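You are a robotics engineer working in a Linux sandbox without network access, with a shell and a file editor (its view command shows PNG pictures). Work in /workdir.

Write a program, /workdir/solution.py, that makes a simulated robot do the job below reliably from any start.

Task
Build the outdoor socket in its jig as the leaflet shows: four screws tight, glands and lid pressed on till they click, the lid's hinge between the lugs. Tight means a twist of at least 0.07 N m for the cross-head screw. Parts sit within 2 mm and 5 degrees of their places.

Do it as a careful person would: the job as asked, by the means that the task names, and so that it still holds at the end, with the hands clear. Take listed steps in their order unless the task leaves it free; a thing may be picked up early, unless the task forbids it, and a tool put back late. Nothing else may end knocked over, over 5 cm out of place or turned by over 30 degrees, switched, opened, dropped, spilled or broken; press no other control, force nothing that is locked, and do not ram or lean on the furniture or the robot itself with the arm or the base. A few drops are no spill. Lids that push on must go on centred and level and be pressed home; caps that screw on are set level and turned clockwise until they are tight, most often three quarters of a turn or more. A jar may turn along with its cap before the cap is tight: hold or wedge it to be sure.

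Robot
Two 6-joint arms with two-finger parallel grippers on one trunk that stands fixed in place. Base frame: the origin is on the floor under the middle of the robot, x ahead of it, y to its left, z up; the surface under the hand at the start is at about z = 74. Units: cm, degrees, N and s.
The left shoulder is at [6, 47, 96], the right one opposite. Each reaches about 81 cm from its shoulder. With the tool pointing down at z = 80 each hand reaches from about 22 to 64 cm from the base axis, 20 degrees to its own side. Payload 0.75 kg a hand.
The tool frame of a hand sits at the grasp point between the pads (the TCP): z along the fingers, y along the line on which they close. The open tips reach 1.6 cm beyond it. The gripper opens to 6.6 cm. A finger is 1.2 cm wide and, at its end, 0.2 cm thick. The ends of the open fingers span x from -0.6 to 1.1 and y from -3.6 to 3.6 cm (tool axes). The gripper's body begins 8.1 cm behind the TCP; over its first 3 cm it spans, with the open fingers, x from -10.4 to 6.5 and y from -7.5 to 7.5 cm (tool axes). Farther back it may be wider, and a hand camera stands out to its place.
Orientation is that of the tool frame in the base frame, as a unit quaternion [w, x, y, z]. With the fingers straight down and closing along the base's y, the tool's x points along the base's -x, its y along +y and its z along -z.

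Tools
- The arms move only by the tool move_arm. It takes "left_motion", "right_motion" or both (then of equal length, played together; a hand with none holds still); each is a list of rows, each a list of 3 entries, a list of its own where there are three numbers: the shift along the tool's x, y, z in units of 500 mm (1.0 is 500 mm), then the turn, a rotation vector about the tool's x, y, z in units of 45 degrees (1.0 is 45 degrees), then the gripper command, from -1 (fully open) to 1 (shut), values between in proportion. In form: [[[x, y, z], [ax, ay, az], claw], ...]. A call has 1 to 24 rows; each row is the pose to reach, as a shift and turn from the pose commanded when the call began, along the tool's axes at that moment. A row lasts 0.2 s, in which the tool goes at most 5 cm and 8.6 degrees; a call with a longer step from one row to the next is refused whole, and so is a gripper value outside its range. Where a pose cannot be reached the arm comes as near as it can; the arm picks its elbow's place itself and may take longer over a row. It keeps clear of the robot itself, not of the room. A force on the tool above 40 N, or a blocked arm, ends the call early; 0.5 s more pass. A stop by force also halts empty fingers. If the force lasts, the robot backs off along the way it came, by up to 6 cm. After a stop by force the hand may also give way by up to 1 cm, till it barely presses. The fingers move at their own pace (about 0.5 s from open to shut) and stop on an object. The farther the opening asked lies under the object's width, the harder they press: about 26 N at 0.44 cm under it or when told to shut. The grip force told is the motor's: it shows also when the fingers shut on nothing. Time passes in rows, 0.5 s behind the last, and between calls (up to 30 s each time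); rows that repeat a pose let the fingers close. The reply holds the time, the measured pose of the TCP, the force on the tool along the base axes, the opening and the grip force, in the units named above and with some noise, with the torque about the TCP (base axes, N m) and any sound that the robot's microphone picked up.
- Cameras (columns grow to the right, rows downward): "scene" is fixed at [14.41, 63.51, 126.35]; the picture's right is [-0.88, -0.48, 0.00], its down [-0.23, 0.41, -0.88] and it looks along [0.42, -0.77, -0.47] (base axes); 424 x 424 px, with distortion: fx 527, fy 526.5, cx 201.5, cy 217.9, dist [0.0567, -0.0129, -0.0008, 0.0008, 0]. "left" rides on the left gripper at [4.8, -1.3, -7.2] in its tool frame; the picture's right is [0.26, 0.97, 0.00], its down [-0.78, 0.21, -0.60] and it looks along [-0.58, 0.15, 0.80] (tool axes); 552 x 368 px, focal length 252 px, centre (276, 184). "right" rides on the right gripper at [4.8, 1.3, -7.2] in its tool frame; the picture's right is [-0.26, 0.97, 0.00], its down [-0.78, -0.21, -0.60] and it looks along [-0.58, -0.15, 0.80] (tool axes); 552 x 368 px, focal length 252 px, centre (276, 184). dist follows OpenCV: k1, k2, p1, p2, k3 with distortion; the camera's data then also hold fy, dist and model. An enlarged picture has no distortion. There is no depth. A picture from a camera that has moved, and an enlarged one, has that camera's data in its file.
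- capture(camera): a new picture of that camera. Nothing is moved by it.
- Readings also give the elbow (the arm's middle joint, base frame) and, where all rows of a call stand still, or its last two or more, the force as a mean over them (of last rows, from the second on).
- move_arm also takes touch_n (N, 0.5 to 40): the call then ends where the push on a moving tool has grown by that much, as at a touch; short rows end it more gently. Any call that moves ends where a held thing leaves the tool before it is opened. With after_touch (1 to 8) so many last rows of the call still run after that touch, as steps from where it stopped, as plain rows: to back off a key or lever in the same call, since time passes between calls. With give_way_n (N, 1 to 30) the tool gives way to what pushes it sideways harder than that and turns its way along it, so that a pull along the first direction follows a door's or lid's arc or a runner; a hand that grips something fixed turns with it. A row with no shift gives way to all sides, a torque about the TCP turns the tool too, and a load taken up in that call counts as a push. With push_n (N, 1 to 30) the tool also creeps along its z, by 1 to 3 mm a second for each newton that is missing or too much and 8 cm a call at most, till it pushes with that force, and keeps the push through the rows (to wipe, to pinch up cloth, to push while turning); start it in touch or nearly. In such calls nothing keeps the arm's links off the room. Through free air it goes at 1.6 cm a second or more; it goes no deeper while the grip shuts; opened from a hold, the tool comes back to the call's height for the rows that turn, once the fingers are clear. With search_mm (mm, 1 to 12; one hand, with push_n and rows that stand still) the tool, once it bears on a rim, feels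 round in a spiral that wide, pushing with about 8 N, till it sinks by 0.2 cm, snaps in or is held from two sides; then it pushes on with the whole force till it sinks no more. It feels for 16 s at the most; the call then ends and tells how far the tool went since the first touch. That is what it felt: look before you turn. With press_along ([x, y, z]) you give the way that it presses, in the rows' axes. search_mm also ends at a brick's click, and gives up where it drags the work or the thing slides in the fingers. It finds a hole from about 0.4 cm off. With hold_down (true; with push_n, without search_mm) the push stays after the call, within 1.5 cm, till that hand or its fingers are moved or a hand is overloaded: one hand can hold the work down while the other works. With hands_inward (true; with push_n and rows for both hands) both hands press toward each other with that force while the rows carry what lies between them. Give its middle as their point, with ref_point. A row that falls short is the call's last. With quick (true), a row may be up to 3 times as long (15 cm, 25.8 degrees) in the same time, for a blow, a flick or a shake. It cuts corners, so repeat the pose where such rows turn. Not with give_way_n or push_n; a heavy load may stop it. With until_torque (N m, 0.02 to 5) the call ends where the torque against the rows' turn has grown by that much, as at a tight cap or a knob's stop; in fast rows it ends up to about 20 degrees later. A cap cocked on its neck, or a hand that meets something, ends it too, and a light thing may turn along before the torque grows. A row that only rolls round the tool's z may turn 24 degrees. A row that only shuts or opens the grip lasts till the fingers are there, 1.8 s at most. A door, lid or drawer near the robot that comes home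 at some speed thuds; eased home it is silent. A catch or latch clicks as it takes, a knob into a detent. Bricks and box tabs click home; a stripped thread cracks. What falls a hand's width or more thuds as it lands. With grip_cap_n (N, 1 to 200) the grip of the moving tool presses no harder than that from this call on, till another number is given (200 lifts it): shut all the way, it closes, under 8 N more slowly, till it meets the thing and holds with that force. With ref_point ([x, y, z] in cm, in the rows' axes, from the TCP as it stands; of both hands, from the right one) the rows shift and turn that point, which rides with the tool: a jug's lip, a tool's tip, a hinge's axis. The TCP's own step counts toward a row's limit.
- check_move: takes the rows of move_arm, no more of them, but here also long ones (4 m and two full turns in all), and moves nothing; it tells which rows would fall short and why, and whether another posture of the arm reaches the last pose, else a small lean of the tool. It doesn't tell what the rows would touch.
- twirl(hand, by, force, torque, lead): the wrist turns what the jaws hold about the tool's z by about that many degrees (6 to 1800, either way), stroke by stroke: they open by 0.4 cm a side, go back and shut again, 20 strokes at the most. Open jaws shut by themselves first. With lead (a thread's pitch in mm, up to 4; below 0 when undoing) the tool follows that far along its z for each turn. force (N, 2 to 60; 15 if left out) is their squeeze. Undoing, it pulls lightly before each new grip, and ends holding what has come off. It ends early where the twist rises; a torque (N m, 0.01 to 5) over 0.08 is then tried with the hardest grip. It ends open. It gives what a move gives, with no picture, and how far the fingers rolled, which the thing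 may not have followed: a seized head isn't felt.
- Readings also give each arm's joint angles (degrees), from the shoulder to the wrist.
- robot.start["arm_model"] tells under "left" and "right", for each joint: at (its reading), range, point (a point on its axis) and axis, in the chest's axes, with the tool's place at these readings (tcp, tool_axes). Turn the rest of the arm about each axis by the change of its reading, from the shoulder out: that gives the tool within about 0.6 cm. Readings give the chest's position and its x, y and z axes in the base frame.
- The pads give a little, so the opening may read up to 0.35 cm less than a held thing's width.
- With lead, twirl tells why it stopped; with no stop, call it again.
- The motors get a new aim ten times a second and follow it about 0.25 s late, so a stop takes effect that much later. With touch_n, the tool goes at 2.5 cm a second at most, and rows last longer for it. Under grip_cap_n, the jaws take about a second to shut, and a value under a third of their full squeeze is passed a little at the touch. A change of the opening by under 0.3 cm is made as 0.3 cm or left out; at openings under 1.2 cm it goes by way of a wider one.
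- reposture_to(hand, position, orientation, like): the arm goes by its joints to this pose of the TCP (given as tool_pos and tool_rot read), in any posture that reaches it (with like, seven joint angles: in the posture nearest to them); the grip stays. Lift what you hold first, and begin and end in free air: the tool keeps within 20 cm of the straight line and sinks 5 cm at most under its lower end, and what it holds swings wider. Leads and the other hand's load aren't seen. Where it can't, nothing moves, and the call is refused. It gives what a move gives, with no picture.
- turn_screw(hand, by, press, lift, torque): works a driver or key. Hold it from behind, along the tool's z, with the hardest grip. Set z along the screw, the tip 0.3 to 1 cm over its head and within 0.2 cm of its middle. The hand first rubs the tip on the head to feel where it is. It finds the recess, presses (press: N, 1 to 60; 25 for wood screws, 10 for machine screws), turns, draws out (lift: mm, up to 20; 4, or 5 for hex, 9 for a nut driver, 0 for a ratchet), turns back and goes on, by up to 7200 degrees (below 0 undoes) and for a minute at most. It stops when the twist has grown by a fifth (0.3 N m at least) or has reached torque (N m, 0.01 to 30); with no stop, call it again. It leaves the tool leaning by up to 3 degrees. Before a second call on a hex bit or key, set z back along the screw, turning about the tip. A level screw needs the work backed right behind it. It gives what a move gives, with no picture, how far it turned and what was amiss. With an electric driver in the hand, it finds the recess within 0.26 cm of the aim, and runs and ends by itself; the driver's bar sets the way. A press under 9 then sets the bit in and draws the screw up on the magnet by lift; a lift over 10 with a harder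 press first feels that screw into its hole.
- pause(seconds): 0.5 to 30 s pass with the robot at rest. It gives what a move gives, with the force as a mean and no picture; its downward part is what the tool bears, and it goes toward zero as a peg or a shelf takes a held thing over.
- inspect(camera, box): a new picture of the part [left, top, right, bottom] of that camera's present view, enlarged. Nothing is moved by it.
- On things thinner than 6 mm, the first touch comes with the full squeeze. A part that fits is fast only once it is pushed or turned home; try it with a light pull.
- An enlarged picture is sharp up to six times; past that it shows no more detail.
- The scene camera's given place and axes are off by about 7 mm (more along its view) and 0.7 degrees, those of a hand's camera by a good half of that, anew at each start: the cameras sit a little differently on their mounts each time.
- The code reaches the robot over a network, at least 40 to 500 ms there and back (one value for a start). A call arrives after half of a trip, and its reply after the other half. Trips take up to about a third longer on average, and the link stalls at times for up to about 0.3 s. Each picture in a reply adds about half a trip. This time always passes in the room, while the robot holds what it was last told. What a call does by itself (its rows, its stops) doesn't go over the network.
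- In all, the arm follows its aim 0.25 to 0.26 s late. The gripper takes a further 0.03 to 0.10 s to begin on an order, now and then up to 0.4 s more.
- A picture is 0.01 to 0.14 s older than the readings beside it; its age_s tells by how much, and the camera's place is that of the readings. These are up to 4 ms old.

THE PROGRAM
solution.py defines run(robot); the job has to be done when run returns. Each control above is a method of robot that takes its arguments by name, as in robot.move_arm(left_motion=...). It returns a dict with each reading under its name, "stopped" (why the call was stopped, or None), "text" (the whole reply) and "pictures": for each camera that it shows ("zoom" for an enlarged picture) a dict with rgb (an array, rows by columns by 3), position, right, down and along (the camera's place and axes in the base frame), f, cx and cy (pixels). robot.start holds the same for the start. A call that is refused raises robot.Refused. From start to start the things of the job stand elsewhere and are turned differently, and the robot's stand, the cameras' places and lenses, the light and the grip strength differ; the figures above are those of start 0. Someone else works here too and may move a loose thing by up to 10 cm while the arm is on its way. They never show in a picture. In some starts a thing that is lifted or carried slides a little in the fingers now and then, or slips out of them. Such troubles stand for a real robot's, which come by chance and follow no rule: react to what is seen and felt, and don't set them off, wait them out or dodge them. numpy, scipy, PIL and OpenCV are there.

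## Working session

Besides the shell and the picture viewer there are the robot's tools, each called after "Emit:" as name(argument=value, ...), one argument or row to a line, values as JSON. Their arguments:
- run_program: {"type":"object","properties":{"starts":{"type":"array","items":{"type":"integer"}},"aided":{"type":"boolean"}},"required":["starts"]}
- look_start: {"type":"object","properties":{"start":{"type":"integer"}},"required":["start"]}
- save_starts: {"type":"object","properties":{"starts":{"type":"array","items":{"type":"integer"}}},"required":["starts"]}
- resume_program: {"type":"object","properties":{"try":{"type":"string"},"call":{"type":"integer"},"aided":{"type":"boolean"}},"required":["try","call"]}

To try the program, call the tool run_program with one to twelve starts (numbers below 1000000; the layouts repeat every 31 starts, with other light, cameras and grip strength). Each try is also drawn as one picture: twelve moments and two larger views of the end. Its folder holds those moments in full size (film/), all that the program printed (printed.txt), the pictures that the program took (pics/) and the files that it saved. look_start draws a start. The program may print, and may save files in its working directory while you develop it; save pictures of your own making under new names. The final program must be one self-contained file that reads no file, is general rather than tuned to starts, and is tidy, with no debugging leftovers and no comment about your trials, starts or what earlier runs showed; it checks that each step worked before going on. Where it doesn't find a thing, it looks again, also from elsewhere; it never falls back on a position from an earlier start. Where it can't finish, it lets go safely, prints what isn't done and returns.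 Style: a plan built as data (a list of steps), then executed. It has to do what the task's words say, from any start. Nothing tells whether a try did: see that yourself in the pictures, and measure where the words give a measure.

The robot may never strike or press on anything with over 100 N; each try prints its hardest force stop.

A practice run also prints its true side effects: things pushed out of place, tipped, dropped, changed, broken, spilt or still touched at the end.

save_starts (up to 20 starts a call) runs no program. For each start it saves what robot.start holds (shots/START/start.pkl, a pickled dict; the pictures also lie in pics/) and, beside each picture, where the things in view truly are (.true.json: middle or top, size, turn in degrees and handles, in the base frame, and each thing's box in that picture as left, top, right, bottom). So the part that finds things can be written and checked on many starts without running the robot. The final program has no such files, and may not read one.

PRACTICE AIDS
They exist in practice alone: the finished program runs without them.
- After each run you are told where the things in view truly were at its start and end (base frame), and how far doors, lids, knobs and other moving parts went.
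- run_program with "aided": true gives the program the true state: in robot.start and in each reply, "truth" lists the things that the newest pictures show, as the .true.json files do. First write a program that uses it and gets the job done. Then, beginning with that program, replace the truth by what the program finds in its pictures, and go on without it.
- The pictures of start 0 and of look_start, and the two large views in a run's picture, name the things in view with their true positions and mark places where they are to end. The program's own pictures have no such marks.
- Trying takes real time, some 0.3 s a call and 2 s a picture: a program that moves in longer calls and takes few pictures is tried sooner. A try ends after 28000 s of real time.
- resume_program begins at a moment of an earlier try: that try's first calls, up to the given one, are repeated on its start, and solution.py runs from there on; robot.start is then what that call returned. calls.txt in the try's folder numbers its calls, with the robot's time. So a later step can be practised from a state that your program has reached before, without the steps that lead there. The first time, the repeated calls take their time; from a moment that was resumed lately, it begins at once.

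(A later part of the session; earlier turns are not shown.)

```bash
cd /workdir; cat src/85_job.py | head -420
```

```text
# ---------------------------------------------------------------- the job

SEEKING = np.vstack([[0, 0], ring(0.18, 5)[[0, 2, 4, 1, 3]], ring(0.35, 7)[[0, 3, 6, 2, 5, 1, 4]]])    # strokes across a hole
# Places along the foot of the terminal strip where it may be pushed, each with the direction that it faces.
SHOVES = [(s * np.array(p), s * out) for s in (-1, 1)
          for p, out in (((1.7, 0, 0), X), ((-1.1, 0.8, 0), Y), ((0, 0.8, 0), Y), ((1.1, 0.8, 0), Y))]


class Job(Driving):
    """The steps of the leaflet."""

    errand = None
    retried = False
    shoves = 0

    def calibrate_cameras(self):
        for arm in self.arms:
            self.calibrate(arm)

    def calibrate_arms(self):
        """Finds the jig and looks at it from several places."""
        self.search([self.jig])
        for side, position, heading, lean in LOOKOUTS:
            arm, T = getattr(self, side), pose(position, pointing(heading, lean))
            if self.in_view(arm, self.jig, T) > 0.7 and blur(arm.doubt(self.jig.T, arm.solve(T))) > 0.2:
                self.travel(arm, T)
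                self.locate(arm, self.jig)

    def survey(self):
        self.search(self.things[:8])

    def fetch(self, part, aside=False, goals=()):
        """Gets a part into a hand that can take it to its seat or a goal; gives the arm, grip and pose.  Or puts it aside."""
        self.stow_driver()
        arm = self.holder(part)
        self.retried = bool(arm) and not self.retried
        if arm:
            self.travel(arm, arm.lifted)
            self.regard(arm, 0.3, 4)
            if not self.retried:
                self.put_down(arm)
                if not arm.held and part.T is not None:
                    part.lose()
        for _ in range(14):
            if not self.holder(part):
                self.search([self.carrier(part)])
                self.errand = self.plan(part, aside, goals)
                if not self.errand and goals:
                    break
                if not self.errand:
                    self.make_way(part)
                    continue
                if not self.pick(self.errand[0], part, self.errand[1]):
                    continue
            arm, grip, goal, last = self.errand
            if not last:
                self.set_down(arm, grip, goal)
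            if last or aside:
                return arm, grip, goal
        raise Trouble('could not get hold of the ' + part.name)

    def make_way(self, part):
        """Puts aside what keeps the hands from a part or its seat, or else rakes the part out to where they reach it."""
        for other in (self.strip, self.gasket, self.insert, self.lid):
            if other is not part and other.T is not None and not other.fixed:
                T, other.T = other.T, None
                helps = self.plan(part)
                other.T = T
                if helps and self.plan(other, True):
                    self.fetch(other, True)
                    return
        if self.carrier(part) is not part or not self.choices(part, part.grips, part.alike(self.jig.T @ part.seat), True):
            raise Trouble('there is no way to bring the %s to its place' % part.name)
        if part in self.screws:
            part.lose()
            raise Trouble('no hand gets at ' + part.name)
        self.rake(part)
        self.stow_driver()

    def sight_jig(self, arm, goal):
        """Unless the arm is known well in that posture, corrects it from one nearby where the held part hides little of the jig."""
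        def merit(T):
            q = arm.solve(T, goal, spare=1)
            if q is None or self.room(self.balls(arm, q, arm.width), self.placed()) < 1.5:
                return -np.inf
            return min(self.in_view(arm, self.jig, T), 0.6) - 0.006 * arm.apart(q, goal)

        views = [pose(shift) @ arm.tool(goal) for shift in itertools.product((-8, -4, -2, 0, 2, 4), range(-8, 9, 4), (0, 3, 7))]
        for T in sorted(views, key=merit, reverse=True)[:4]:
            print('  doubt %.2f' % blur(arm.doubt(self.jig.T, goal)))  # DEV
            if blur(arm.doubt(self.jig.T, goal)) > 0.16 and merit(T) > -np.inf:
                self.travel(arm, arm.solve(T, goal))
                if not self.locate(arm, self.jig):
                    arm.forget()

    def line_up(self, arm, seat, height, reference, within=0.08):
        """Brings the held part to rest on the axis of its seat, that far from it."""
        part, way, place = arm.held, -seat[:3, 2], inv(reference.T) @ seat
        for attempt in range(6):
            self.regard(arm)
            if not self.locate(arm, reference) and reference is not self.bore and blur(arm.doubt(seat)) > 0.2:
                raise Trouble('the %s does not show' % reference.name)
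            T, point = reference.T @ place @ pose(Z * height) @ inv(arm.grip), apply(arm.grip, Z * part.shape.low[2])
            off = arm.off(T, point)
            print('  line up', off.round(2), rotvec(arm.T @ inv(T)).round(1))  # DEV
            if arm.near(T, way, point, within * 1.2 + attempt ** 2 / 100, 0.25) and norm(rotvec(arm.T @ inv(T))) < 1.2 + attempt / 5:
                return T, point
            arm.settle(T, way, point, within * (1 + attempt / 4))
        raise Trouble('the %s cannot be lined up' % part.name)

    def bring(self, part):
        """Fetches a part and holds it before its seat."""
        arm, grip, seat = self.fetch(part)
        poses = [seat @ pose(Z * height) @ inv(arm.grip) for height in (part.lift, grip.drop)]
        way = arm.through(poses)
        if way is not None:
            self.sight_jig(arm, way[0])
        self.travel(arm, *poses)
        return arm, grip, seat

    def leave(self, arm, grip, seat, away=4.0):
        """Lets go of a part at its seat and backs off."""
        part = self.release(arm, grip.loose)
        part.T, part.fixed = seat, True
        arm.go(pose(seat[:3, 2] * away) @ arm.T, step=0.6, rest=2)
        arm.jaws(OPEN)

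    def sits(self, arm, part, seat):
        """Looks whether a part lies in its seat, and notes where it is.  None if it does not show."""
        if not self.locate(arm, self.jig):
            return None
        pic = self.snap(arm, apply(part.T, part.shape.points), 1.0)
        reach, prior = (0.6, spread(0.3, 0.3, 6, 4)) if part.period else (0.2, spread(0.3, 0.02, 4, 4))
        fit = self.match(arm, pic, part, [part.T], reach, prior)
        if fit.score < min(part.sure, 0.55) or fit.count < 60:
            return None
        seen = arm.T @ arm.camera @ fit.T
        sight = (seen - arm.T @ arm.camera)[:3, 3]
        misjudged = np.clip((seat - seen)[:3, 3] @ unit(sight), *np.array([-0.0008, 0.0008]) * (sight @ sight))
        off = untwist(inv(seat) @ pose(misjudged * unit(sight)) @ seen)
        print('  misfit', part.name, off)  # DEV
        part.fixed = all(np.less([norm(off[:2]), abs(off[2]), norm(off[3:])], part.misfit))
        part.T, part.askew = seat if part.fixed else seen, not part.fixed
        return part.fixed

    def verify(self, part):
        """Makes sure that a part lies in its seat; in doubt, from other sides too.  The strip need only be near it."""
        seat, seen = part.T, False
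        for arm, q in [(self.errand[0], None), *self.viewpoints(part.middle, 18)]:
            if q is not None:
                self.travel(arm, q)
            seen |= self.sits(arm, part, seat) is not None
            if seen and (part.fixed or part is self.strip):
                return
        if not seen:
            part.lose(fallen=True)
        raise Trouble('the %s does not sit right' % part.name)

    def fit(self, part, seat_it):
        """Brings a part to its seat, seats it in its own way and makes sure of it.  The jig is then known by the big ones too."""
        if not part.fixed:
            seat_it(*self.bring(part))
        self.verify(part)
        if part in (self.box, self.gasket, self.insert):
            self.jig.hold(self.jig.holds + [(part, inv(self.jig.T) @ part.T)])

    @staticmethod
    def work_in(arm, seat, point, depth, step=0.2):
        """Brings the held part along its seat's axis to `depth` of it, wriggling it where it catches."""
        T, way, arm.heard = seat @ inv(arm.grip), -seat[:3, 2], ''
        for _ in range(3):
            short = arm.feel(T, way, 0.3, point, 4, step)
            aim = max(short - 0.6, 0)
            if short > depth and not arm.wriggle(pose(-way * aim) @ T, way, point, SEEKING @ seat[:3, :2].T, max(depth - aim, 0.3), 3):
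                break
            if -arm.off(T, point) @ way < depth:
                return
        arm.go(pose(-way * arm.held.lift) @ T, step=0.4)
        raise Trouble('the %s does not go in' % arm.held.name)

    def press_home(self, arm, way, point, forces):
        """Pushes ever harder till there is a click."""
        T = arm.T
        for force in forces:
            arm.push([way * force * k for k in (0.7, 0.85, 1)], point, T)
            print('   press', force, arm.off(T, point).round(2), arm.force.round(1))  # DEV
            if 'snap' in arm.heard:
                break
        arm.push([way * force * k for k in (0.6, 0.3, 0)], point, arm.T)
        return 'snap' in arm.heard

    def poke(self, arm, spot):
        """Presses down on a spot under the hand with the shut fingers till there is a click."""
        point = min((TIP + X * x for x in (-0.48, 0.48)), key=lambda p: apply(arm.T, p)[2])
        T = pose(spot - apply(arm.T, point)) @ arm.T
        arm.jaws(0)
        arm.settle(pose(Z * 0.9) @ T, point=point, within=0.15)
        arm.feel(T, -Z, 0.3, point)
        clicked = self.press_home(arm, -Z, point, (10, 15, 20, 25, 30, 34))
        arm.go(pose(Z * 4) @ T, step=0.6, rest=2)
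        arm.jaws(OPEN)
        return clicked

    def seat_box(self, arm, grip, seat):
        _, point = self.line_up(arm, seat, 5.9, self.jig, 0.1)
        self.work_in(arm, seat, point, 0.4, step=0.4)
        self.leave(arm, grip, seat)

    def lay_strip(self, arm, grip, seat):
        """Lets the strip go over its pocket: lower down the fingers have no room to open."""
        self.line_up(arm, seat, 4.0, self.jig, 0.12)
        self.line_up(arm, seat, grip.drop, self.jig, 0.04)
        self.leave(arm, grip, seat, 5.0)

    def strip_astray(self):
        """How far the strip is turned from its seat if it lies in the box, as it must if it shows nowhere; else None."""
        strip, seat = self.strip, self.jig.T @ self.strip.seat
        if self.holder(strip) or not self.box.fixed:
            return None
        with contextlib.suppress(Trouble):
            self.search([strip])
        if strip.T is None:
            return 180
        if norm((strip.middle - seat[:3, 3])[:2]) < 3:
            return min(norm(rotvec(inv(T) @ strip.T)) for T in strip.alike(seat))
        return None

    def empty_box(self):
        """Takes the box out of the jig and tips the strip out of it, low over the table."""
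        box, strip = self.box, self.strip
        self.detach(box)
        box.fixed, self.shoves = False, 0
        strip.T, strip.last_seen, strip.fallen, strip.losses = None, box.middle, True, 0
        tipped = [pose(Z * 2.5) @ box.resting(128 * axis) for axis in (X, Y)]
        try:
            arm, _, T = self.fetch(box, goals=[T for relay in self.relays(box, tipped) for T in box.alike(relay)])
            tool = T @ inv(arm.grip)
            self.travel(arm, pose(Z * 3) @ tool, tool)
            arm.go(tool, rest=8)
            strip.T = flat(*apply(T, Z * BOX_HEIGHT)[:2], TABLE)
            arm.go(pose(Z * 3) @ tool)
        finally:
            if self.holder(box):
                self.put_down(self.holder(box))
        strip.lose()

    def place_strip(self):
        """Gets the strip into its pocket.  If it has come to lie in the box the wrong way, it is first tipped out again."""
        astray = self.strip_astray()
        if astray is not None and (astray > 40 or self.shoves > 20):
            self.empty_box()
            astray = None
        if self.box not in dict(self.jig.holds):
            self.fit(self.box, self.seat_box)
        if astray is None:
            self.fit(self.strip, self.lay_strip)
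        if not self.strip.fixed:
            self.nudge_strip()

    def nudge_strip(self):
        """Pushes the strip, which has caught on the rim of its pocket, with the driver's bit till it drops in."""
        def tool(tip, z):
            return pose(apply(seat, np.r_[np.clip(tip[:2], -2.25, 2.25), z]), upright) @ inv(arm.grip)

        strip = self.strip
        seat = min(strip.alike(self.jig.T @ strip.seat), key=lambda T: norm(rotvec(inv(T) @ strip.T)))
        arm = self.holder(self.driver) or self.take_driver()
        upright, _ = self.stance(arm, seat[:3, 3])
        self.travel(arm, tool(X, 7.5))
        for k in range(12):
            self.regard(arm)
            if self.sits(arm, strip, seat):
                break
            self.shoves += 1
            now = inv(seat) @ strip.T
            spot, out = max(SHOVES, key=lambda s: (apply(now, s[0]) - s[0]) @ (s[1] * (1, 1.6, 0) + 0.5 * Z))
            over = max((apply(now, spot) - spot) @ out, 0)
            touch = apply(now, spot + Z) + 0.28 * out
            start, end = touch + 0.3 * out, touch - (over + 0.06 + 0.01 * k) * out
            print('  shove', spot, 'over %.2f' % over, start.round(2), end.round(2))  # DEV
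            tip = arm.grip[:3, 3]
            arm.go(tool(start, 3.2), rest=2)
            arm.settle(tool(start, 2.3), point=tip, within=0.1)
            arm.go(tool(start, 0.75), step=0.3, rest=2)
            print('   down', arm.off(tool(start, 0.75), tip).round(2), arm.force)  # DEV
            arm.go(tool(end, 0.75), step=0.08, rest=2)
            print('   end', arm.off(tool(end, 0.75), tip).round(2), arm.force)  # DEV
            arm.go(tool(start, 0.9), step=0.2)
            arm.go(tool(start, 3.2), step=0.5, rest=2)
        arm.go(tool(X, 3.2))
        arm.go(tool(X, 7.5), rest=2)
        if not strip.fixed:
            raise Trouble('the terminal strip does not drop into its pocket')

    def press_in(self, gland):
        if gland.fixed:
            return
        arm, grip, seat = self.bring(gland)
        _, point = self.line_up(arm, seat, 1.2, self.jig, 0.06)
        self.work_in(arm, seat, point, 0.6)
        if not self.press_home(arm, -seat[:3, 2], point, (10, 14, 18, 22, 26)):
            arm.go(seat @ pose(Z * gland.lift) @ inv(arm.grip), step=0.4)
            raise Trouble('the %s did not click' % gland.name)
        self.leave(arm, grip, seat, gland.lift)

    def seat_gasket(self, arm, grip, seat):
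        self.line_up(arm, seat, 1.3, self.jig, 0.12)
        self.line_up(arm, seat, grip.drop, self.jig, 0.06)
        self.leave(arm, grip, seat)

    def seat_insert(self, arm, grip, seat):
        self.line_up(arm, seat, 3.5, self.jig, 0.2)
        _, point = self.line_up(arm, seat, 2.0, self.jig, 0.05)
        self.work_in(arm, seat, point, 0.9)
        self.leave(arm, grip, seat)

    def seat_screw(self, arm, grip, seat):
        self.hole.T = pose(seat[:3, 3] - Z * 0.8)
        self.locate(arm, self.jig)
        self.locate(arm, self.hole, 0.15)
        for k in range(10):
            aim = self.hole.T[:3, 3] + np.r_[0.35 * SEEKING[max(k - 2, 0)], 0.8]
            above, point = self.line_up(arm, pose(aim, seat), 1.5, self.hole, 0.04)
            T = pose(-Z * 1.5) @ above
            short = arm.feel(T, -Z, 0.0, point, force=2.0, step=0.25)
            if short < 0.38 or short < 0.9 and arm.wriggle(T, -Z, point, at_height(0.8 * SEEKING[:6], 0), 0.3, 2):
                break
            arm.go(pose(Z * 0.3) @ above, step=0.4)
        else:
            raise Trouble('%s does not go into its hole' % arm.held.name)
        self.leave(arm, grip, seat)

    def drive(self, screw):
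        """Runs a screw in till the driver's clutch clicks."""
        arm = self.holder(self.driver) or self.take_driver()
        hole = apply(self.jig.T, screw.seat[:3, 3])
        head, _ = self.stance(arm, hole)
        self.travel(arm, pose(Z * 2) @ head @ inv(arm.grip))
        if self.locate(arm, self.jig) and self.locate(arm, screw, 0.2):
            head[:2, 3] += np.clip(screw.T[:3, 3] - hole, -0.08, 0.08)[:2]
        _, tip = self.line_up(arm, head, 0.6, self.jig, 0.15)
        T = head @ inv(arm.grip)
        for _ in range(4):
            arm.settle(pose(-Z * 0.1) @ T, point=tip, within=0.08, depth=0.15)
            arm.feel(T, -Z, 1.0, tip, force=1.5)
            if arm.near(T, Z, tip, 0.2, 1.0):
                break
        arm.heard, forces = '', np.linspace(2, 12, 5)
        for _ in range(8):
            arm.push([-Z * force for force in forces], tip, pose(Z * arm.off(T, tip)[2]) @ T, rest=10)
            forces = [12]
            if 'click' in arm.heard:
                break
        sunk = arm.near(pose(-Z * 0.8) @ T, Z, tip, 0.3, 0.25)
        print('   drive', arm.off(T, tip), arm.force)  # DEV
        arm.push([-Z * 6, -Z * 2], tip)
        unwound = arm.T @ arm.grip @ turned(Z * 3) @ inv(arm.grip)
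        arm.go(unwound, step=0.3, rest=2)
        arm.go(pose(Z * 1.8) @ unwound, step=0.25, rest=2)
        if 'click' not in arm.heard or not sunk:
            raise Trouble('%s did not run in tight' % screw.name)
        screw.T = pose(hole - Z * 0.43)

    def stow_driver(self):
        arm = self.holder(self.driver)
        if not arm:
            return
        self.bore.T = self.block.T
        mouth, _ = self.stance(arm, self.bore.T[:3, 3], -Z * BORE_DEPTH, yaw_of(self.block.T) + np.arange(-15, 16, 3))
        for aside in (0, 1.5, -1.5, 3):
            self.travel(arm, mouth @ pose((abs(aside), aside, 2.5)) @ inv(arm.grip))
            self.regard(arm)
            if self.locate(arm, self.bore, 1.2):
                break
        else:
            raise Trouble('the hole in the tool block does not show')
        _, tip = self.line_up(arm, pose(self.bore.T[:3, 3], mouth), 0.8, self.bore, 0.12)
        self.work_in(arm, pose(self.bore.T[:3, 3] - Z * BORE_DEPTH, mouth), tip, 0.9, step=0.4)
        arm.sag -= arm.give(arm.q, -Z * DRIVER_WEIGHT, TIP)
        arm.push([np.zeros(3)])
        self.release(arm, OPEN)
        self.driver.T = pose(self.bore.T[:3, 3] - Z * BORE_DEPTH, levelled(self.driver.T))
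        self.driver.hold([(self.block, inv(self.driver.T) @ self.block.T)])
        self.driver.askew = True
        arm.go(arm.T @ pose(-Z * 7), rest=2)

    def seat_lid(self, arm, grip, seat):
        self.line_up(arm, seat, 1.8, self.jig, 0.15)
        _, point = self.line_up(arm, seat, 0.9, self.jig, 0.05)
        self.work_in(arm, seat, point, 0.37)
        self.leave(arm, grip, seat)
        self.lid.fixed = False
        if 'snap' not in arm.heard and not self.poke(arm, apply(seat, Z * 0.95)):
            raise Trouble('the lid did not click')
        self.lid.fixed = True

    def clear_hands(self):
        for arm in self.arms:
            self.park(arm)

    def give_up(self):
        """Puts down what the hands hold and takes them clear."""
        for arm in self.arms:
            with contextlib.suppress(Trouble, self.robot.Refused):
                if arm.held is self.driver:
                    self.stow_driver()
                elif arm.held:
                    self.put_down(arm)
                self.park(arm)
```

```bash
cd /workdir; cat src/10_geom.py src/40_parts.py src/88_plan.py src/90_run.py
```

```text
"""Builds the outdoor socket in its jig.

Lengths are in cm and angles in degrees.  Poses are 4x4 matrices.  Every part has a
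frame that is parallel to the jig's once the part is in place: x toward the lugs,
y along the glands, z up.
"""
import contextlib
import copy
import functools
import itertools
import math

import cv2
import numpy as np
from scipy.optimize import least_squares
from scipy.spatial import ConvexHull, cKDTree
from scipy.spatial.transform import Rotation

inv = np.linalg.inv
norm = np.linalg.norm
X, Y, Z = np.eye(3)
TABLE = 74.0
BACK = 70.5          # the hands keep before this line, behind which the leaflet stands
TRUNK = (18.5, 83.5)  # how far the robot's own body comes forward, and up
CORNERS = [(-1, -1), (-1, 1), (1, 1), (1, -1)]


# ---------------------------------------------------------------- geometry

def rot(vector):
    """Rotation matrix of a rotation vector."""
    return cv2.Rodrigues(np.radians(np.asarray(vector, float)))[0]


def rotvec(R):
    return np.degrees(Rotation.from_matrix(R[:3, :3]).as_rotvec())


def pose(p=(0, 0, 0), R=None):
    T = np.eye(4)
    T[:3, 3] = p
    if R is not None:
        T[:3, :3] = R[:3, :3]
    return T


def turned(vector):
    return pose(R=rot(vector))


def flat(x, y, z, yaw=0.0):
    return pose((x, y, z), rot(Z * yaw))


def apply(T, points):
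    return np.asarray(points, float) @ T[:3, :3].T + T[:3, 3]


def unit(v):
    return v / np.maximum(norm(v, axis=-1, keepdims=True), 1e-12)


def wrap(angle, period=360.0):
    return (angle + period / 2) % period - period / 2


def yaw_of(T):
    return np.degrees(np.arctan2(T[1, 0] - T[0, 1], T[0, 0] + T[1, 1]))


def angle_between(a, b):
    return np.degrees(np.arctan2(norm(np.cross(a, b)), a @ b))


def swing(a, b):
    """The smallest rotation that takes direction a to direction b."""
    return rot(unit(np.cross(a, b)) * angle_between(a, b))


def levelled(T, up=Z):
    """The pose T tipped about its origin till its own direction `up` is the vertical."""
    return pose(T[:3, 3], swing(T[:3, :3] @ up, Z) @ T[:3, :3])


def twist(d):
    """Pose of a six-vector: shift, then rotation vector."""
    return pose(d[:3], rot(d[3:]))


def untwist(T):
    return np.r_[T[:3, 3], rotvec(T)]


def pointing(yaw, lean):
    """Tool axes with the fingers down, leaning by `lean` toward the heading `yaw`."""
    return rot(Z * yaw) @ rot(-Y * lean) @ np.diag([-1.0, 1.0, -1.0])


# ---------------------------------------------------------------- the things

HOLE = 2.29          # the screw holes lie this far off both axes
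BOX_HEIGHT = 5.0
POCKET = 0.76        # height of the rim of the pocket in the box
FLANGE = 5.6         # height of the insert's flange over the plate
GLAND_HEIGHT = 1.92  # of the gland holes' middle in the box
BORE_DEPTH = 6.4     # how deep the driver's bit stands in the tool block
PLATE = 75.4         # height of the jig's plate
GLAND_PLACES = [(2.05, y, 0) for y in (-3.5, 3.72)]                  # on the stand
SCREW_PLACES = [(-2.19, y, 0.9) for y in (5.5, 1.9, -1.7, -5.3)]


def make_jig():
    inner, outer, leg, top = 3.075, 3.83, 1.905, 5.61
    solids = [Solid(bevelled(6.16, 6.16, TABLE - PLATE - 0.1, 0, 0.15), 'slate', 1)]
    section = [(inner, 0), (outer, 0), (outer, top), (inner + 0.24, top), (inner, top - 0.52)]
    for sx, sy in CORNERS:
        bolt = lathe([(0.465, 0), (0.38, 0.09), (0.14, 0.15)], 16, (sx * 5.14, sy * 5.14))
        wall = np.array([(a, b, z) for a, z in section for b in (leg, a)])
        solids += [Solid(bolt, 'bright', 1), Solid(wall * (sx, sy, 1), 'steel'),
                   Solid(wall[:, [1, 0, 2]] * (sx, sy, 1), 'steel')]
    return Shape(solids)


def make_box():
    inner, outline = 2.705, rounded(3, 3, 0.55)
    solids, marks, mouth = [Solid(prism(outline, 0, 0.3), 'white', 1)], [], []
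    wall = np.vstack([outline[outline[:, 0] >= np.abs(outline[:, 1]) - 1e-6], [(inner, inner), (inner, -inner)]])
    arc = ring(0.44, 16, (HOLE, HOLE))[12:7:-1]
    boss = np.vstack([[(inner, HOLE - 0.44)], arc, [(HOLE - 0.44, inner)]])
    for k in range(4):
        F = turned(Z * 90 * k)
        solids.append(Solid(apply(F, prism(wall, 0, BOX_HEIGHT)), 'white', 1))
        solids.append(Solid(apply(F, prism(np.vstack([boss, [(inner, inner)]]), 0, BOX_HEIGHT)), 'white', 0))
        marks.append(Mark(ring(0.2, 16, (HOLE, HOLE)), BOX_HEIGHT, 'hole', F))
        mouth.append(boss @ F[:2, :2].T)
    solids.append(Solid(prism(rounded(2.0, 1.11), 0, POCKET), 'white', 0))
    marks += [Mark(np.vstack(mouth), BOX_HEIGHT, 'hole')] + [Mark(rounded(*r), POCKET, 'plain') for r in ((2.0, 1.11), (1.74, 0.82))]
    for side in (-1, 1):
        F = pose(Z * GLAND_HEIGHT, rot(X * 90 * side))
        marks += [Mark(ring(0.97, 24), 3, 'plain', F), Mark(ring(0.97, 24), -inner, 'plain', F)]
    return Shape(solids, marks)


def make_strip():
    marks = [Mark(ring(0.244, 16, (1.1 * i, 0.4 * j)), 1.43, 'brass') for i in (-1, 0, 1) for j in (-1, 1)]
    marks += [Mark(ring(0.22, 16, (1.1 * i, 0)), 0.81, 'brass', pose(Z * 0.6, rot(X * 90 * j)))
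              for i in (-1, 0, 1) for j in (-1, 1)]
    return Shape([Solid(bevelled(1.7, 0.8, 0, 1.4, 0.12), 'white', 1)], marks)


def make_gasket():
    holes = [ring(2.6, 48)] + [ring(0.287, 16, (HOLE * sx, HOLE * sy)) for sx, sy in CORNERS]
    return Shape([Solid(prism(rounded(3, 3, 0.59), 0, 0.2), 'black', 1)],
                 [Mark(h, 0.2, 'black', depth=0.2, inside=False) for h in holes])


def make_insert():
    """Its origin lies on the underside of the flange."""
    solids = [Solid(prism(rounded(3, 3, 0.6), 0, 0.4), 'blue'), Solid(lathe([(2.31, 0.4), (2.31, 1.11)], 48), 'blue'),
              Solid(lathe([(2.15, -0.9), (2.52, -0.45), (2.52, 0)]), 'black', 1),
              Solid(lathe([(1.85, -2.9), (2.15, -1.85), (2.15, -0.9)], 12), 'black', 0)]
    solids += [Solid(bevelled(0.4, 0.16, 0.3, 1.5, 0.1, (2.8, 1.2 * s)), 'blue', 1) for s in (-1, 1)]
    marks = [Mark(ring(0.24, 16, (HOLE * sx, HOLE * sy)), 0, 'blue', face, inside=False)
             for sx, sy in CORNERS for face in (pose(Z * 0.4), turned(X * 180))]
    marks += [Mark(rounded(0.42, 0.1, 0.09), 1.11, 'hole', flat(x, y, 0, yaw))
              for x, y, yaw in ((0.42, 0, 0), (-0.965, 0.815, 30), (-0.965, -0.815, -30))]
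    marks += [Mark(ring(0.28, 16, at), 2.9, 'brass', turned(X * 180)) for at in ring(1.26, 3, phase=60)]
    return Shape(solids, marks)


def make_lid():
    return Shape([Solid(lathe([(2.65, 0), (2.65, 0.8), (2.605, 0.905), (2.5, 0.95)], 48), 'blue', 1),
                  Solid(bevelled(0.42, 0.91, 0.37, 1.15, 0.12, (2.72, 0)), 'blue', 1),
                  Solid(bevelled(0.6, 0.87, 0.3, 0.74, 0.05, (-2.58, 0)), 'blue', 1),
                  Solid(apply(pose((2.81, 0, 0.75), rot(X * 90)), prism(ring(0.11, 12), -1.43, 1.43)), 'steel', 1)])


def make_gland():
    """Its origin lies on its shoulder; the thread points down."""
    flange = np.vstack([ring(1.185, 6, phase=a) for a in (-9, 9)])
    return Shape([Solid(lathe([(1.15, 0.37), (1.15, 0.87), (0.99, 1.145), (0.745, 1.345), (0.41, 1.39)]), 'white', 1),
                  Solid(prism(flange, 0, 0.37), 'white', 1), Solid(lathe([(0.84, -1.0), (0.96, -0.88), (0.96, 0)], 24), 'white', 1)],
                 [Mark(ring(0.36, 20), 1.39, 'plain'), Mark(ring(0.295, 20), 1.33, 'plain', depth=2.2),
                  Mark(ring(0.7, 24), 1.0, 'hole', turned(X * 180))])


def make_screw():
    """Its origin lies on top of its head, whose side is a mirror and gives no outline."""
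    return Shape([Solid(lathe([(0.46, -0.37), (0.46, -0.12), (0.366, 0)], 24), 'plain', 0),
                  Solid(lathe([(0.2, -1.98), (0.253, -1.93), (0.253, -0.37)], 24), 'bright', 1)],
                 [Mark(ring(0.366), 0, 'bright'), Mark(ring(0.285), 0, 'bright', inside=False)])


def make_lying_screw():
    """What shines of a screw that is seen from the side."""
    return Shape([Solid(lathe([(0.42, -0.37), (0.42, -0.12), (0.33, 0)], 24), 'bright', 1),
                  Solid(lathe([(0.15, -1.98), (0.2, -1.8), (0.2, -0.37)], 24), 'bright', 1)])


def make_driver():
    """Its origin is the tip of its bit."""
    solids = [Solid(bevelled(2.1, 2.06, 11.41, 22, 0.57), 'blue', 1),
              Solid(lathe([(0.7, 8.6), (1.49, 9.68), (1.49, 11.4)], 24), 'black', 1),
              Solid(bevelled(1.57, 0.394, 10.11, 11.0, 0.1, (-1.57, 0)), 'red', 1),
              Solid(lathe([(0.08, 0), (0.29, 0.72), (0.29, 2.1)], 24), 'black', 1),
              Solid(lathe([(0.34, 2.1), (0.34, 8.6)], 24), 'black', 1)]
    return Shape(solids, [Mark(rounded(1.5, 3.09), 2.1, 'black', pose(Z * 15.9, rot(X * 90 * s))) for s in (-1, 1)])


def make_block():
    """The tool block with the hand driver in it, about the hole for the electric one."""
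    handle = lathe([(1.0, 2.9), (1.48, 8.7), (1.5, 11.3), (1.1, 12.6)], 24, (0, -8.15))
    return Shape([Solid(prism(rounded(3.5, 9.5, 0, (0, -4.2)), -7, 0), 'wood', 0), Solid(handle, 'yellow', 1)],
                 [Mark(ring(0.55, 24), 0, 'hole')])


@functools.lru_cache(maxsize=8)
def make_fingers(opening):
    """The fingers in the tool's frame.  Only their straight front part gives an outline."""
    solids = []
    for s in (-1, 1):
        def section(back):
            return [(x, s * (opening / 2 + y), 1.6 - back) for x in (-0.11 - 0.36 * back, 0.86 + 0.205 * back)
                    for y in (0.1 * back, 0.23 + 0.432 * back)]
        root = [(x, s * (opening / 2 + y), z) for x, z in ((-2.7, -4.3), (2.9, -3.7), (2.9, -4.8), (2.1, -6.8), (-2.1, -6.8))
                for y in (0.6, 2.7)]
        solids += [Solid(section(0) + section(3.6), 'black', 1), Solid(section(3.5) + root, 'black', 0)]
    return Shape(solids)


JIG, BOX, STRIP, GASKET, INSERT, LID = make_jig(), make_box(), make_strip(), make_gasket(), make_insert(), make_lid()
GLAND, SCREW, LYING_SCREW, DRIVER, BLOCK = make_gland(), make_screw(), make_lying_screw(), make_driver(), make_block()
BORE = Shape([Solid(prism(ring(0.55), -0.1, 0), 'wood', 0)], BLOCK.marks)
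SCREW_HOLE = Shape([Solid(prism(ring(0.24), -0.1, 0), 'blue', 0)], [Mark(ring(0.24, 24), 0, 'blue', inside=False)])
STAND = Shape([Solid(prism(rounded(4.5, 8.5), -1.3, 0), 'brown', 1)])
REST = Shape([Solid(prism(rounded(4, 2), -1.3, -1.0), 'wood', 0)] +
             [Solid(prism(rounded(0.4, 1.9, 0, (x, 0)), -1.0, 0), 'wood', 0) for x in (-2.7, 2.7)])


# ---------------------------------------------------------------- the plan

def make_plan(job):
    """The steps in the leaflet's order: what each is for, its method and that method's arguments."""
    return [
        ('see how the cameras sit', job.calibrate_cameras),
        ('find the jig and see how the arms read', job.calibrate_arms),
        ('find the parts and the driver', job.survey),
        ('set the box into the jig', job.fit, job.box, job.seat_box),
        ('lay the terminal strip into its pocket', job.place_strip),
        *[('press in the ' + gland.name, job.press_in, gland) for gland in job.glands],
        ('lay the gasket on the box', job.fit, job.gasket, job.seat_gasket),
        ('set the insert on the gasket', job.fit, job.insert, job.seat_insert),
        *[('stand %s in its hole' % screw.name, job.fit, screw, job.seat_screw) for screw in job.screws],
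        *[('drive %s tight' % job.screws[k].name, job.drive, job.screws[k]) for k in (0, 3, 1, 2)],
        ('put the driver back', job.stow_driver),
        ('press the lid on', job.fit, job.lid, job.seat_lid),
        ('take the hands clear', job.clear_hands),
    ]


def attempt(job, task, step, arguments):
    """Does a step, and again if it goes wrong.  Tells whether it worked in the end."""
    for _ in range(7):
        try:
            step(*arguments)
            return True
        except (Trouble, job.robot.Refused) as trouble:
            print('Trying to %s: %s' % (task, trouble))
    return False


def run(robot):
    job = Job(robot)
    plan = make_plan(job)
    for number, (task, step, *arguments) in enumerate(plan):
        if not attempt(job, task, step, arguments):
            job.give_up()
            print('Not done: ' + '; '.join(left[0] for left in plan[number:]))
            return
    print('The socket is built.')
```

```bash
cd /workdir; cat src/70_eyes.py
```

```text
# ---------------------------------------------------------------- looking

# Where a hand goes to look over the bench: side, TCP, heading and lean.
LOOKOUTS = [('right', (33, -12, 105), 0, 0), ('right', (36, -27, 106), 0, 0), ('left', (33, 12, 105), 0, 0),
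            ('left', (38, 25, 104), 0, 0), ('right', (42, -8, 103), 10, 8), ('left', (46, 12, 103), -10, 8),
            ('right', (26, -14, 106), 0, -10), ('left', (25, 20, 106), 0, -10), ('left', (34, 4, 102), -30, 10),
            ('right', (34, -4, 102), 35, 10), ('right', (32, -24, 105), -25, 5), ('left', (34, 26, 104), 25, 5)]
STARES = [(23, True), (35, True), (10, True), (0, False), (15, False), (30, False)]    # the hand's lean, and its being flipped
CONTRASTS = {'white': ('slate', 'brown', 'blue'), 'blue': ('slate', 'brown', 'white', 'steel'), 'dark': ('white',), 'brown': ()}


def colour_masks(rgb, table):
    """Which pixels are blue, white, dark or brown beside the table's wood."""
    c = np.log(rgb + 8)
    c -= np.median(c[table], 0)
    cool, light, green = c[..., 2] - c[..., 0], c[..., 1], c[..., 2] - c[..., 1]
    blue = (cool > 1.0) & (green > 0.55)
    return {'blue': blue, 'white': (cool > 0.22) & (light > -0.55) & ~blue,
            'dark': (cool > 0) & (light < -0.55) & ~blue,
            'brown': (light < -0.5) & (c[..., 0] - light > 0.03) & (cool < 0.45)}


class Eyes(Bench):
    """Finds the things in the pictures of the hands' cameras."""

    def calibrate(self, arm):
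        """Finds how the camera sits on the hand from the fingers' outline, against the brightest that was behind it."""
        data = dict(self.robot.start['pictures'][arm.side])
        for k, (_, position, heading, lean) in enumerate(look for look in LOOKOUTS if look[0] == arm.side):
            self.travel(arm, pose(position, pointing(heading, lean)))
            data['rgb'] = np.maximum(data['rgb'], self.snap(arm).rgb)
            fit = refine(Picture(data), make_fingers(OPEN), inv(arm.camera), prior=spread(0.6, 1.0, 0.6, 0.6),
                         widths=(14, 10, 7, 4, 2, 1, 0.8), spacing=2)
            print('  calib', arm.side, fit.score, untwist(inv(arm.camera) @ inv(fit.T)))  # DEV
            if fit.score > 0.95 - 0.04 * k and norm(rotvec(fit.T @ arm.camera)) < 2:
                arm.camera = inv(fit.T)
                return
        raise Trouble('the %s fingers do not show clearly' % arm.side)

    def snap(self, arm, points=None, margin=0.5):
        """A new picture, enlarged on these points."""
        box = np.r_[0, 0, arm.lens.size]
        if points is not None:
            C = apply(inv(arm.T @ arm.camera), points)
            u = np.clip(arm.lens.pixels(C), 0, arm.lens.size)
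            half = (u.max(0) - u.min(0)) / 2 + margin * arm.lens.f / max(C[:, 2].mean(), 3)
            half = np.clip((half / arm.lens.size).max(), 1 / 12, 0.5) * arm.lens.size
            middle = np.clip((u.max(0) + u.min(0)) / 2, half, arm.lens.size - half)
            box = np.r_[middle - half, middle + half]
        return Picture(self.robot.inspect(camera=arm.side, box=[int(round(v)) for v in box])['pictures']['zoom'])

    def around(self, arm, thing, T):
        """The shapes that may hide a thing at T or lie behind it, in the camera's frame."""
        view = inv(arm.T @ arm.camera)
        shapes = [(make_fingers(round(arm.width, 2)), inv(arm.camera))]
        sight = apply(view @ T, thing.shape.centre)
        things = [(t, t.T) for t in self.placed(*(t for t, _ in thing.holds))]
        for t, place in things + [(a.held, a.T @ a.grip) for a in self.arms if a.held]:
            centre = apply(view @ place, t.shape.centre)
            spans = np.degrees(t.radius / norm(centre) + thing.radius / norm(sight))
            if t is not thing and angle_between(centre, sight) < 1.2 * spans:
                shapes.append((t.shape, view @ place))
        return shapes

    def match(self, arm, pic, thing, guesses, reach, prior):
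        """The pose within `reach` of one of the guesses that suits the picture best, in the camera's frame."""
        view = inv(arm.T @ arm.camera)
        scale = pic.f / max(apply(view @ guesses[0], thing.shape.centre)[2], 3)
        grain = float(np.clip(0.03 * thing.radius * scale, 1, 6))
        fine = max(0.028 * scale, 1.2)
        others = self.around(arm, thing, guesses[0])
        look = LYING_SCREW if thing.shape is SCREW and abs(guesses[0][2, 2]) < 0.5 else thing.look
        starts = [(view @ T, view @ T) for T in guesses]
        width = max(0.6 * reach * scale, 2)
        if width > 2.5 * grain or len(guesses) > 3:
            starts = sweep(pic, look, [T for T, _ in starts], reach * scale, others, grain, keep=3)
            width = 2.2 * grain
        widths = np.geomspace(width, max(0.6 * grain, 1), 3)
        fits = [(refine(pic, look, T, others, prior, mean, widths), mean) for T, mean in starts]
        if not fits:
            return Fit(view @ guesses[0])
        best, mean = max(fits, key=lambda f: f[0].score * f[0].count / (f[0].count + 15))
        best = refine(pic, look, best.T, others, prior, mean, (max(0.35 * grain, fine), fine), spacing=3)
        if len(guesses) > 1 and best.score > 0.4:
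            quarters = [best.T @ turned(Z * a) for a in range(0, thing.period, 90)]
            best = max([refine(pic, look, T, others, prior, T, (2 * fine, fine), 3) for T in quarters],
                       key=lambda f: f.evidence, default=best)
        whole = pic.pixels(apply(best.T, thing.spots))
        hidden = cast(others, pic.rays(whole))[0] < apply(best.T, thing.shape.centre)[2] - thing.radius
        best.shown, best.merit = np.mean(pic.holds(whole) & ~hidden), best.evidence / (thing.radius * scale)
        return best

    @staticmethod
    def play(thing, slack, turn):
        """Covariance of a thing's pose, if it may have slid by `slack` and turned by `turn`."""
        sway = 0.1 if thing.fixed else 6 if thing.askew else 1
        return inv(spread(slack / 2 + 0.01, 0.04 * sway, 0.4 * sway, turn / 2 + 0.05, thing.up))

    def anchor(self, arm, thing, fit):
        """Corrects the arm by what is known of a thing's pose, and a loose thing's pose by the arm.

        Gives False if a fixed thing is seen where it cannot be.
        """
        seen, noise = arm.camera @ fit.T, inv(fit.info + 1e-4 * np.eye(6))
        now, eye = arm.T @ seen, (arm.T @ arm.camera)[:3, 3]
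        if not thing.period:                   # screws and holes are too small to show their distance
            place = eye + (now[:3, 3] - eye) * (thing.T[2, 3] - eye[2]) / (now[2, 3] - eye[2])
            thing.put(pose(place, levelled(now, thing.up) if thing.tumbled else thing.T))
            return True
        if thing.fixed:
            agrees = arm.correct(seen, noise, thing.T, self.play(thing, 0, 0)) is not None
            if not agrees:
                arm.forget()
            return agrees
        known = levelled(pose(np.r_[now[:2, 3], thing.T[2, 3]], now), thing.up)
        likeliest = arm.correct(seen, noise, known, self.play(thing, 40, 100))
        thing.put(now if likeliest is None else likeliest)
        return True

    def locate(self, arm, thing, slack=0.0, turn=0.0):
        """Looks at a thing that should lie within `slack` cm and `turn` degrees of where it is thought to."""
        arm.age()
        doubt = arm.doubt(thing.T)
        reach = 3 * blur(doubt) + slack
        pic = self.snap(arm, apply(thing.T, thing.look.points), reach + 0.2)
        yaws = np.arange(-(turn // 8), turn // 8 + 1) * 8 if thing.period or thing.tumbled else [0]
        prior = inv(3 * doubt + self.play(thing, slack, turn))
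        if thing.tumbled and not thing.period:
            prior += spread(np.inf, 0.05, np.inf, np.inf, thing.up)
        fit = self.match(arm, pic, thing, thing.spun(thing.T, yaws), reach, prior)
        enough = min(0.36 + 0.08 * reach + (not thing.fixed), thing.sure)
        return fit.score >= enough and fit.count >= 35 and self.anchor(arm, thing, fit)

    def regard(self, arm, slack=0.1, turn=1.0):
        """Looks how the part lies in the fingers."""
        thing, T = arm.held, arm.T @ arm.grip
        pic = self.snap(arm, apply(T, thing.focus), 0.7)
        fit = self.match(arm, pic, thing, [T], 2 * slack, spread(slack, slack, turn, turn))
        if fit.score < SURE + 0.05:
            moved = self.match(arm, pic, thing, [T], 0.8, spread(0.4, 0.4, 8, 8))
            between_fingers = abs(apply(arm.camera @ moved.T @ inv(arm.grip), TIP)[1]) < 0.25
            if between_fingers and moved.evidence > fit.evidence + 0.08 * fit.count:
                fit = moved
        found = fit.score > SURE and fit.count > 40
        if found:
            arm.grip = arm.camera @ fit.T
        return found

    def ground(self, places, thing):
        """The height at which a thing would come to lie at each of these places."""
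        eye = np.array([45, 0, 1000.0])
        below = [(t.shape, pose(-eye) @ t.T) for t in (self.jig, self.stand, self.block, self.box, self.insert)
                 if t in self.placed(thing)]
        return eye[2] + (TABLE - eye[2]) * np.minimum(cast(below, at_height(places, TABLE) - eye)[0], 1)

    def spots(self, arm, pic, thing):
        """Places on the bench where the picture has a patch of the thing's colour and size."""
        view, cell = inv(arm.T @ arm.camera), 0.5
        grid = np.stack(np.meshgrid(np.arange(20, BACK, cell), np.arange(-60, 60, cell), indexing='ij'), -1)

        def pixels(z):
            return pic.pixels(apply(view, np.dstack([grid, np.broadcast_to(z, grid.shape[:2])])))

        rays = pic.rays(np.mgrid[2:pic.size[1]:4, 2:pic.size[0]:4].reshape(2, -1).T[:, ::-1])
        _, material, owner = cast([(make_fingers(round(arm.width, 2)), inv(arm.camera))] +
                                  [(t.shape, view @ t.T) for t in self.placed(thing) if t.colour], rays)
        hidden = (owner >= 0) & ~np.isin(material, [MATERIAL[m] for m in CONTRASTS[thing.colour] if thing.fallen])
        hidden = cv2.dilate(hidden.reshape((pic.size[1] + 1) // 4, -1).astype(np.uint8), np.ones((3, 3)))
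        hidden = cv2.resize(hidden, tuple(pic.size), interpolation=cv2.INTER_NEAREST) > 0
        u = pixels(TABLE)
        u = u[pic.holds(u)].astype(int)
        u = u[~hidden[u[:, 1], u[:, 0]]]
        if len(u) < 50:
            return []
        mask = colour_masks(pic.smooth, (u[:, 1], u[:, 0]))[thing.colour] & ~hidden
        if thing.fallen:
            body, base = apply(thing.rests[0], thing.shape.points), self.ground(grid.reshape(-1, 2), thing)
        else:
            body, base = thing.shape.solids[0].points, np.full(grid.size // 2, thing.height)
        base = base.reshape(grid.shape[:2])
        u = pixels(base + body[:, 2].mean()).astype(np.float32)
        top = cv2.remap(mask.astype(np.float32), u[..., 0], u[..., 1], cv2.INTER_LINEAR)
        size = np.sqrt(np.prod(np.ptp(body[:, :2], axis=0))) / cell
        top = cv2.morphologyEx(top, cv2.MORPH_CLOSE, np.ones((int(min(size, 10)) | 1,) * 2), borderValue=0)
        patch = cv2.GaussianBlur(top, (0, 0), 0.35 * size) - 0.8 * cv2.GaussianBlur(top, (0, 0), 0.9 * size)
        if thing.fallen:
            patch /= 1 + (norm(grid - thing.last_seen[:2], axis=2) / 25) ** 2
        found = []
        while len(found) < 5 and patch.max() > (0.05 if thing.fallen else 0.09):
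            best = np.unravel_index(patch.argmax(), patch.shape)
            patch[norm(grid - grid[best], axis=2) < max(size * cell, 2)] = 0
            found.append(flat(*grid[best], base[best]))
        return found

    def likely(self, arm, pic, thing):
        """Poses at which a wide picture may show the thing, the best first."""
        fits = [self.match(arm, pic, thing, thing.facings(T, 12), 1 + 0.4 * thing.radius, spread(3, 1.5, 3, 10))
                for T in self.spots(arm, pic, thing)]
        fits = sorted((f for f in fits if f.shown > 0.6 and f.score > 0.4), key=lambda f: -f.score)
        return [arm.T @ arm.camera @ f.T for f in fits[:2]]

    def discover(self, arm, pic, thing):
        """Looks for a thing in a wide picture, and makes sure of it in an enlarged one."""
        for T in self.likely(arm, pic, thing):
            close = self.snap(arm, apply(T, thing.shape.points), 1.2)
            fit = self.match(arm, close, thing, thing.facings(T, 10), 1.0, inv(3 * arm.doubt(T) + inv(spread(3, 3, 1, 10))))
            seen = arm.T @ arm.camera @ fit.T
            upright = angle_between(seen[:3, 2], Z) < 10 and abs(seen[2, 3] - thing.height) < 3.5
            if fit.score > SURE and fit.shown > 0.6 and upright:
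                fit.T = fit.T @ turned(Z * (wrap(yaw_of(seen), thing.period) - yaw_of(seen)))
                thing.T = pose(Z * thing.height)
                if thing is self.jig:
                    self.square_up(arm, fit)
                else:
                    self.anchor(arm, thing, fit)
                return

    def leaning(self, arm, pic, thing, poses, reach):
        """The best fit for a thing that hangs askew on something, and so lies higher than it would in one of these poses."""
        def askew(T):
            middle = apply(T, thing.shape.centre)
            sight = middle - (arm.T @ arm.camera)[:3, 3]
            return [pose(middle + sight / sight[2] * 0.4 * thing.radius, rot(np.r_[tilt, 0])) @ pose(-middle) @ F
                    for tilt in np.vstack([ring(15, 6), ring(32, 10)]) for F in thing.facings(T, 18)]

        prior = spread(2, 2, 12, 12)
        fit = max((self.match(arm, pic, thing, askew(T), reach, prior) for T in poses), key=lambda f: f.evidence)
        seen, centre = arm.T @ arm.camera @ fit.T, thing.shape.centre
        sides = [seen @ pose(centre, R) @ pose(-centre) for R in Rotation.create_group('O').as_matrix()] * (thing is self.box)
        return max([fit] + [self.match(arm, pic, thing, [side], 0.6, prior) for side in sides], key=lambda f: f.evidence)

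    def lying(self, arm, thing, spot, rests):
        """Looks how a thing lies near a spot.  Gives the best fit, and which of these rests it is in, unless it is askew."""
        def clear(fit):
            return fit.evidence > 0.42 * fit.count and fit.shown > 0.6 and fit.merit > 1.2 * thing.clarity

        reach = 1 + 0.3 * thing.radius
        pic = self.snap(arm, apply(spot, prism(ring(thing.radius, 8), 0, thing.radius)), reach)
        fits = [(self.match(arm, pic, thing, thing.facings(spot @ rest, 12), reach,
                            spread(2, thing.radius ** 2 / 20, 1.5, 10, rest[2, :3])), rest) for rest in rests]
        fit, rest = max(fits, key=lambda f: f[0].evidence)
        beside = self.room(np.array([[*spot[:2, 3], TABLE + 1, 0]]), self.placed(), False) < 0.8 * thing.radius
        if beside and not clear(fit):
            askew = self.leaning(arm, pic, thing, [spot @ rest for rest in rests], reach)
            if clear(askew) and askew.evidence > fit.evidence + 0.05 * askew.count:
                return askew, None
        return fit, rest

    def recover(self, arm, pic, thing):
        """Looks for a part that may have fallen on any of its sides, on top of something or into its seat.

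        If it does not show well enough, gives the place that is worth a better look, if any.
        """
        def middle(fit):
            return apply(arm.T @ arm.camera @ fit.T, thing.shape.centre)

        seat, thing.askew = self.jig.T @ thing.seat, True
        spots = [(spot, thing.rests + thing.sunk) for spot in self.spots(arm, pic, thing)]
        mouth = pose(seat[:3, 3] + 0.6 * seat[:3, 2] * (1, 1, 0))
        if norm((seat[:3, 3] - thing.last_seen)[:2]) < 10:
            spots.insert(1, (mouth, [pose(R=seat)]))
        best, rest = Fit(np.eye(4)), None
        for spot, rests in spots:
            fit, found = self.lying(arm, thing, spot, rests)
            twin = any(t.shape is thing.shape and norm(t.middle - middle(fit)) < 0.7 * thing.radius for t in self.placed())
            if fit.merit > best.merit and not twin:
                best, rest = fit, None if spot is mouth else found
            if best.merit > 2 * thing.clarity:
                break
        if best.merit < 1.2 * thing.sure or best.shown < 0.6:
            return middle(best) if best.merit > 0.5 * thing.sure else None
        thing.T = seen = arm.T @ arm.camera @ best.T
        if rest is not None:
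            rest = max(thing.alike(rest), key=lambda alike: alike[2, :3] @ seen[2, :3])
            height = min(TABLE, *self.ground(thing.middle[None, :2], thing), key=lambda z: abs(z + rest[2, 3] - seen[2, 3]))
            thing.T = pose(Z * height) @ rest
            self.anchor(arm, thing, best)
        return None

    def viewpoints(self, point, distance):
        """Arms with postures from which their cameras look down on a point from different sides, the steepest first."""
        found, best = [], []
        for arm, (lean, flipped), heading in itertools.product(self.arms, STARES, range(-60, 91, 30)):
            R = pointing(heading * arm.sign, lean) @ rot(Z * 180 * flipped)
            sight = R @ arm.camera[:3, :3] @ unit(np.array([0, -0.25, 1]))
            q = arm.solve(pose(point - distance * sight - R @ arm.camera[:3, 3], R), spare=5)
            if q is not None and not arm.held and self.room(self.balls(arm, q, OPEN), self.placed()) > 2.5:
                found.append((angle_between(sight, -Z) + 0.1 * arm.apart(q, arm.q), sight, arm, q))
        for view in sorted(found, key=lambda f: f[0]):
            if all(angle_between(view[1], other[1]) > 20 for other in best):
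                best.append(view)
        return [view[2:] for view in best[:2]]

    def search(self, things):
        """Looks over the bench from one place after another, first where they were last, till all of these things are found."""
        def lost():
            return [t for t in things if t.T is None]

        places = [t.last_seen for t in lost() if t.last_seen is not None]
        views = [view for place in places for view in self.viewpoints(place, 26)]
        views += [(getattr(self, side), pose(position, pointing(heading, lean))) for side, position, heading, lean in LOOKOUTS]
        while views and lost():
            arm, view = views.pop(0)
            if not arm.held and arm.claw > -1:
                self.open_hand(arm, OPEN)
            self.travel(arm, view)
            arm.age()
            if self.jig.fixed and self.in_view(arm, self.jig, arm.T) > 0.45:
                self.locate(arm, self.jig)
            pic = self.snap(arm)
            for thing in (t for t in things if t.T is None):
                hint = (self.recover if thing.fallen else self.discover)(arm, pic, thing)
                if hint is not None and len(places) < 5 and all(norm(hint - place) > 4 for place in places[1:]):
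                    places.append(hint)
                    views[:0] = self.viewpoints(hint, 19)
        for thing in lost():
            thing.fallen = bool(thing.rests) and thing.last_seen is not None
            thing.losses += 1
        if lost():
            raise Trouble('could not find the ' + ', the '.join(t.name for t in lost()))

    def square_up(self, arm, fit):
        """Takes the jig, which is bolted square to the bench, as the measure of all places and directions."""
        seen, self.jig.fixed = arm.camera @ fit.T, True
        found = arm.correct(seen, inv(fit.info), flat(*(arm.T @ seen)[:2, 3], PLATE), self.play(self.jig, 40, 0), np.inf)
        self.jig.T = flat(*found[:2, 3], PLATE)

    @staticmethod
    def in_view(arm, thing, tool):
        """The share of a thing that the camera sees past the fingers and what they hold, with the tool at that pose."""
        points = apply(inv(tool @ arm.camera) @ thing.T, thing.spots)
        shapes = [(make_fingers(round(arm.width, 2)), inv(arm.camera))]
        shapes += [(arm.held.shape, inv(arm.camera) @ arm.grip)] if arm.held else []
        return np.mean(arm.lens.holds(arm.lens.pixels(points)) & (cast(shapes, points)[2] < 0))
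```

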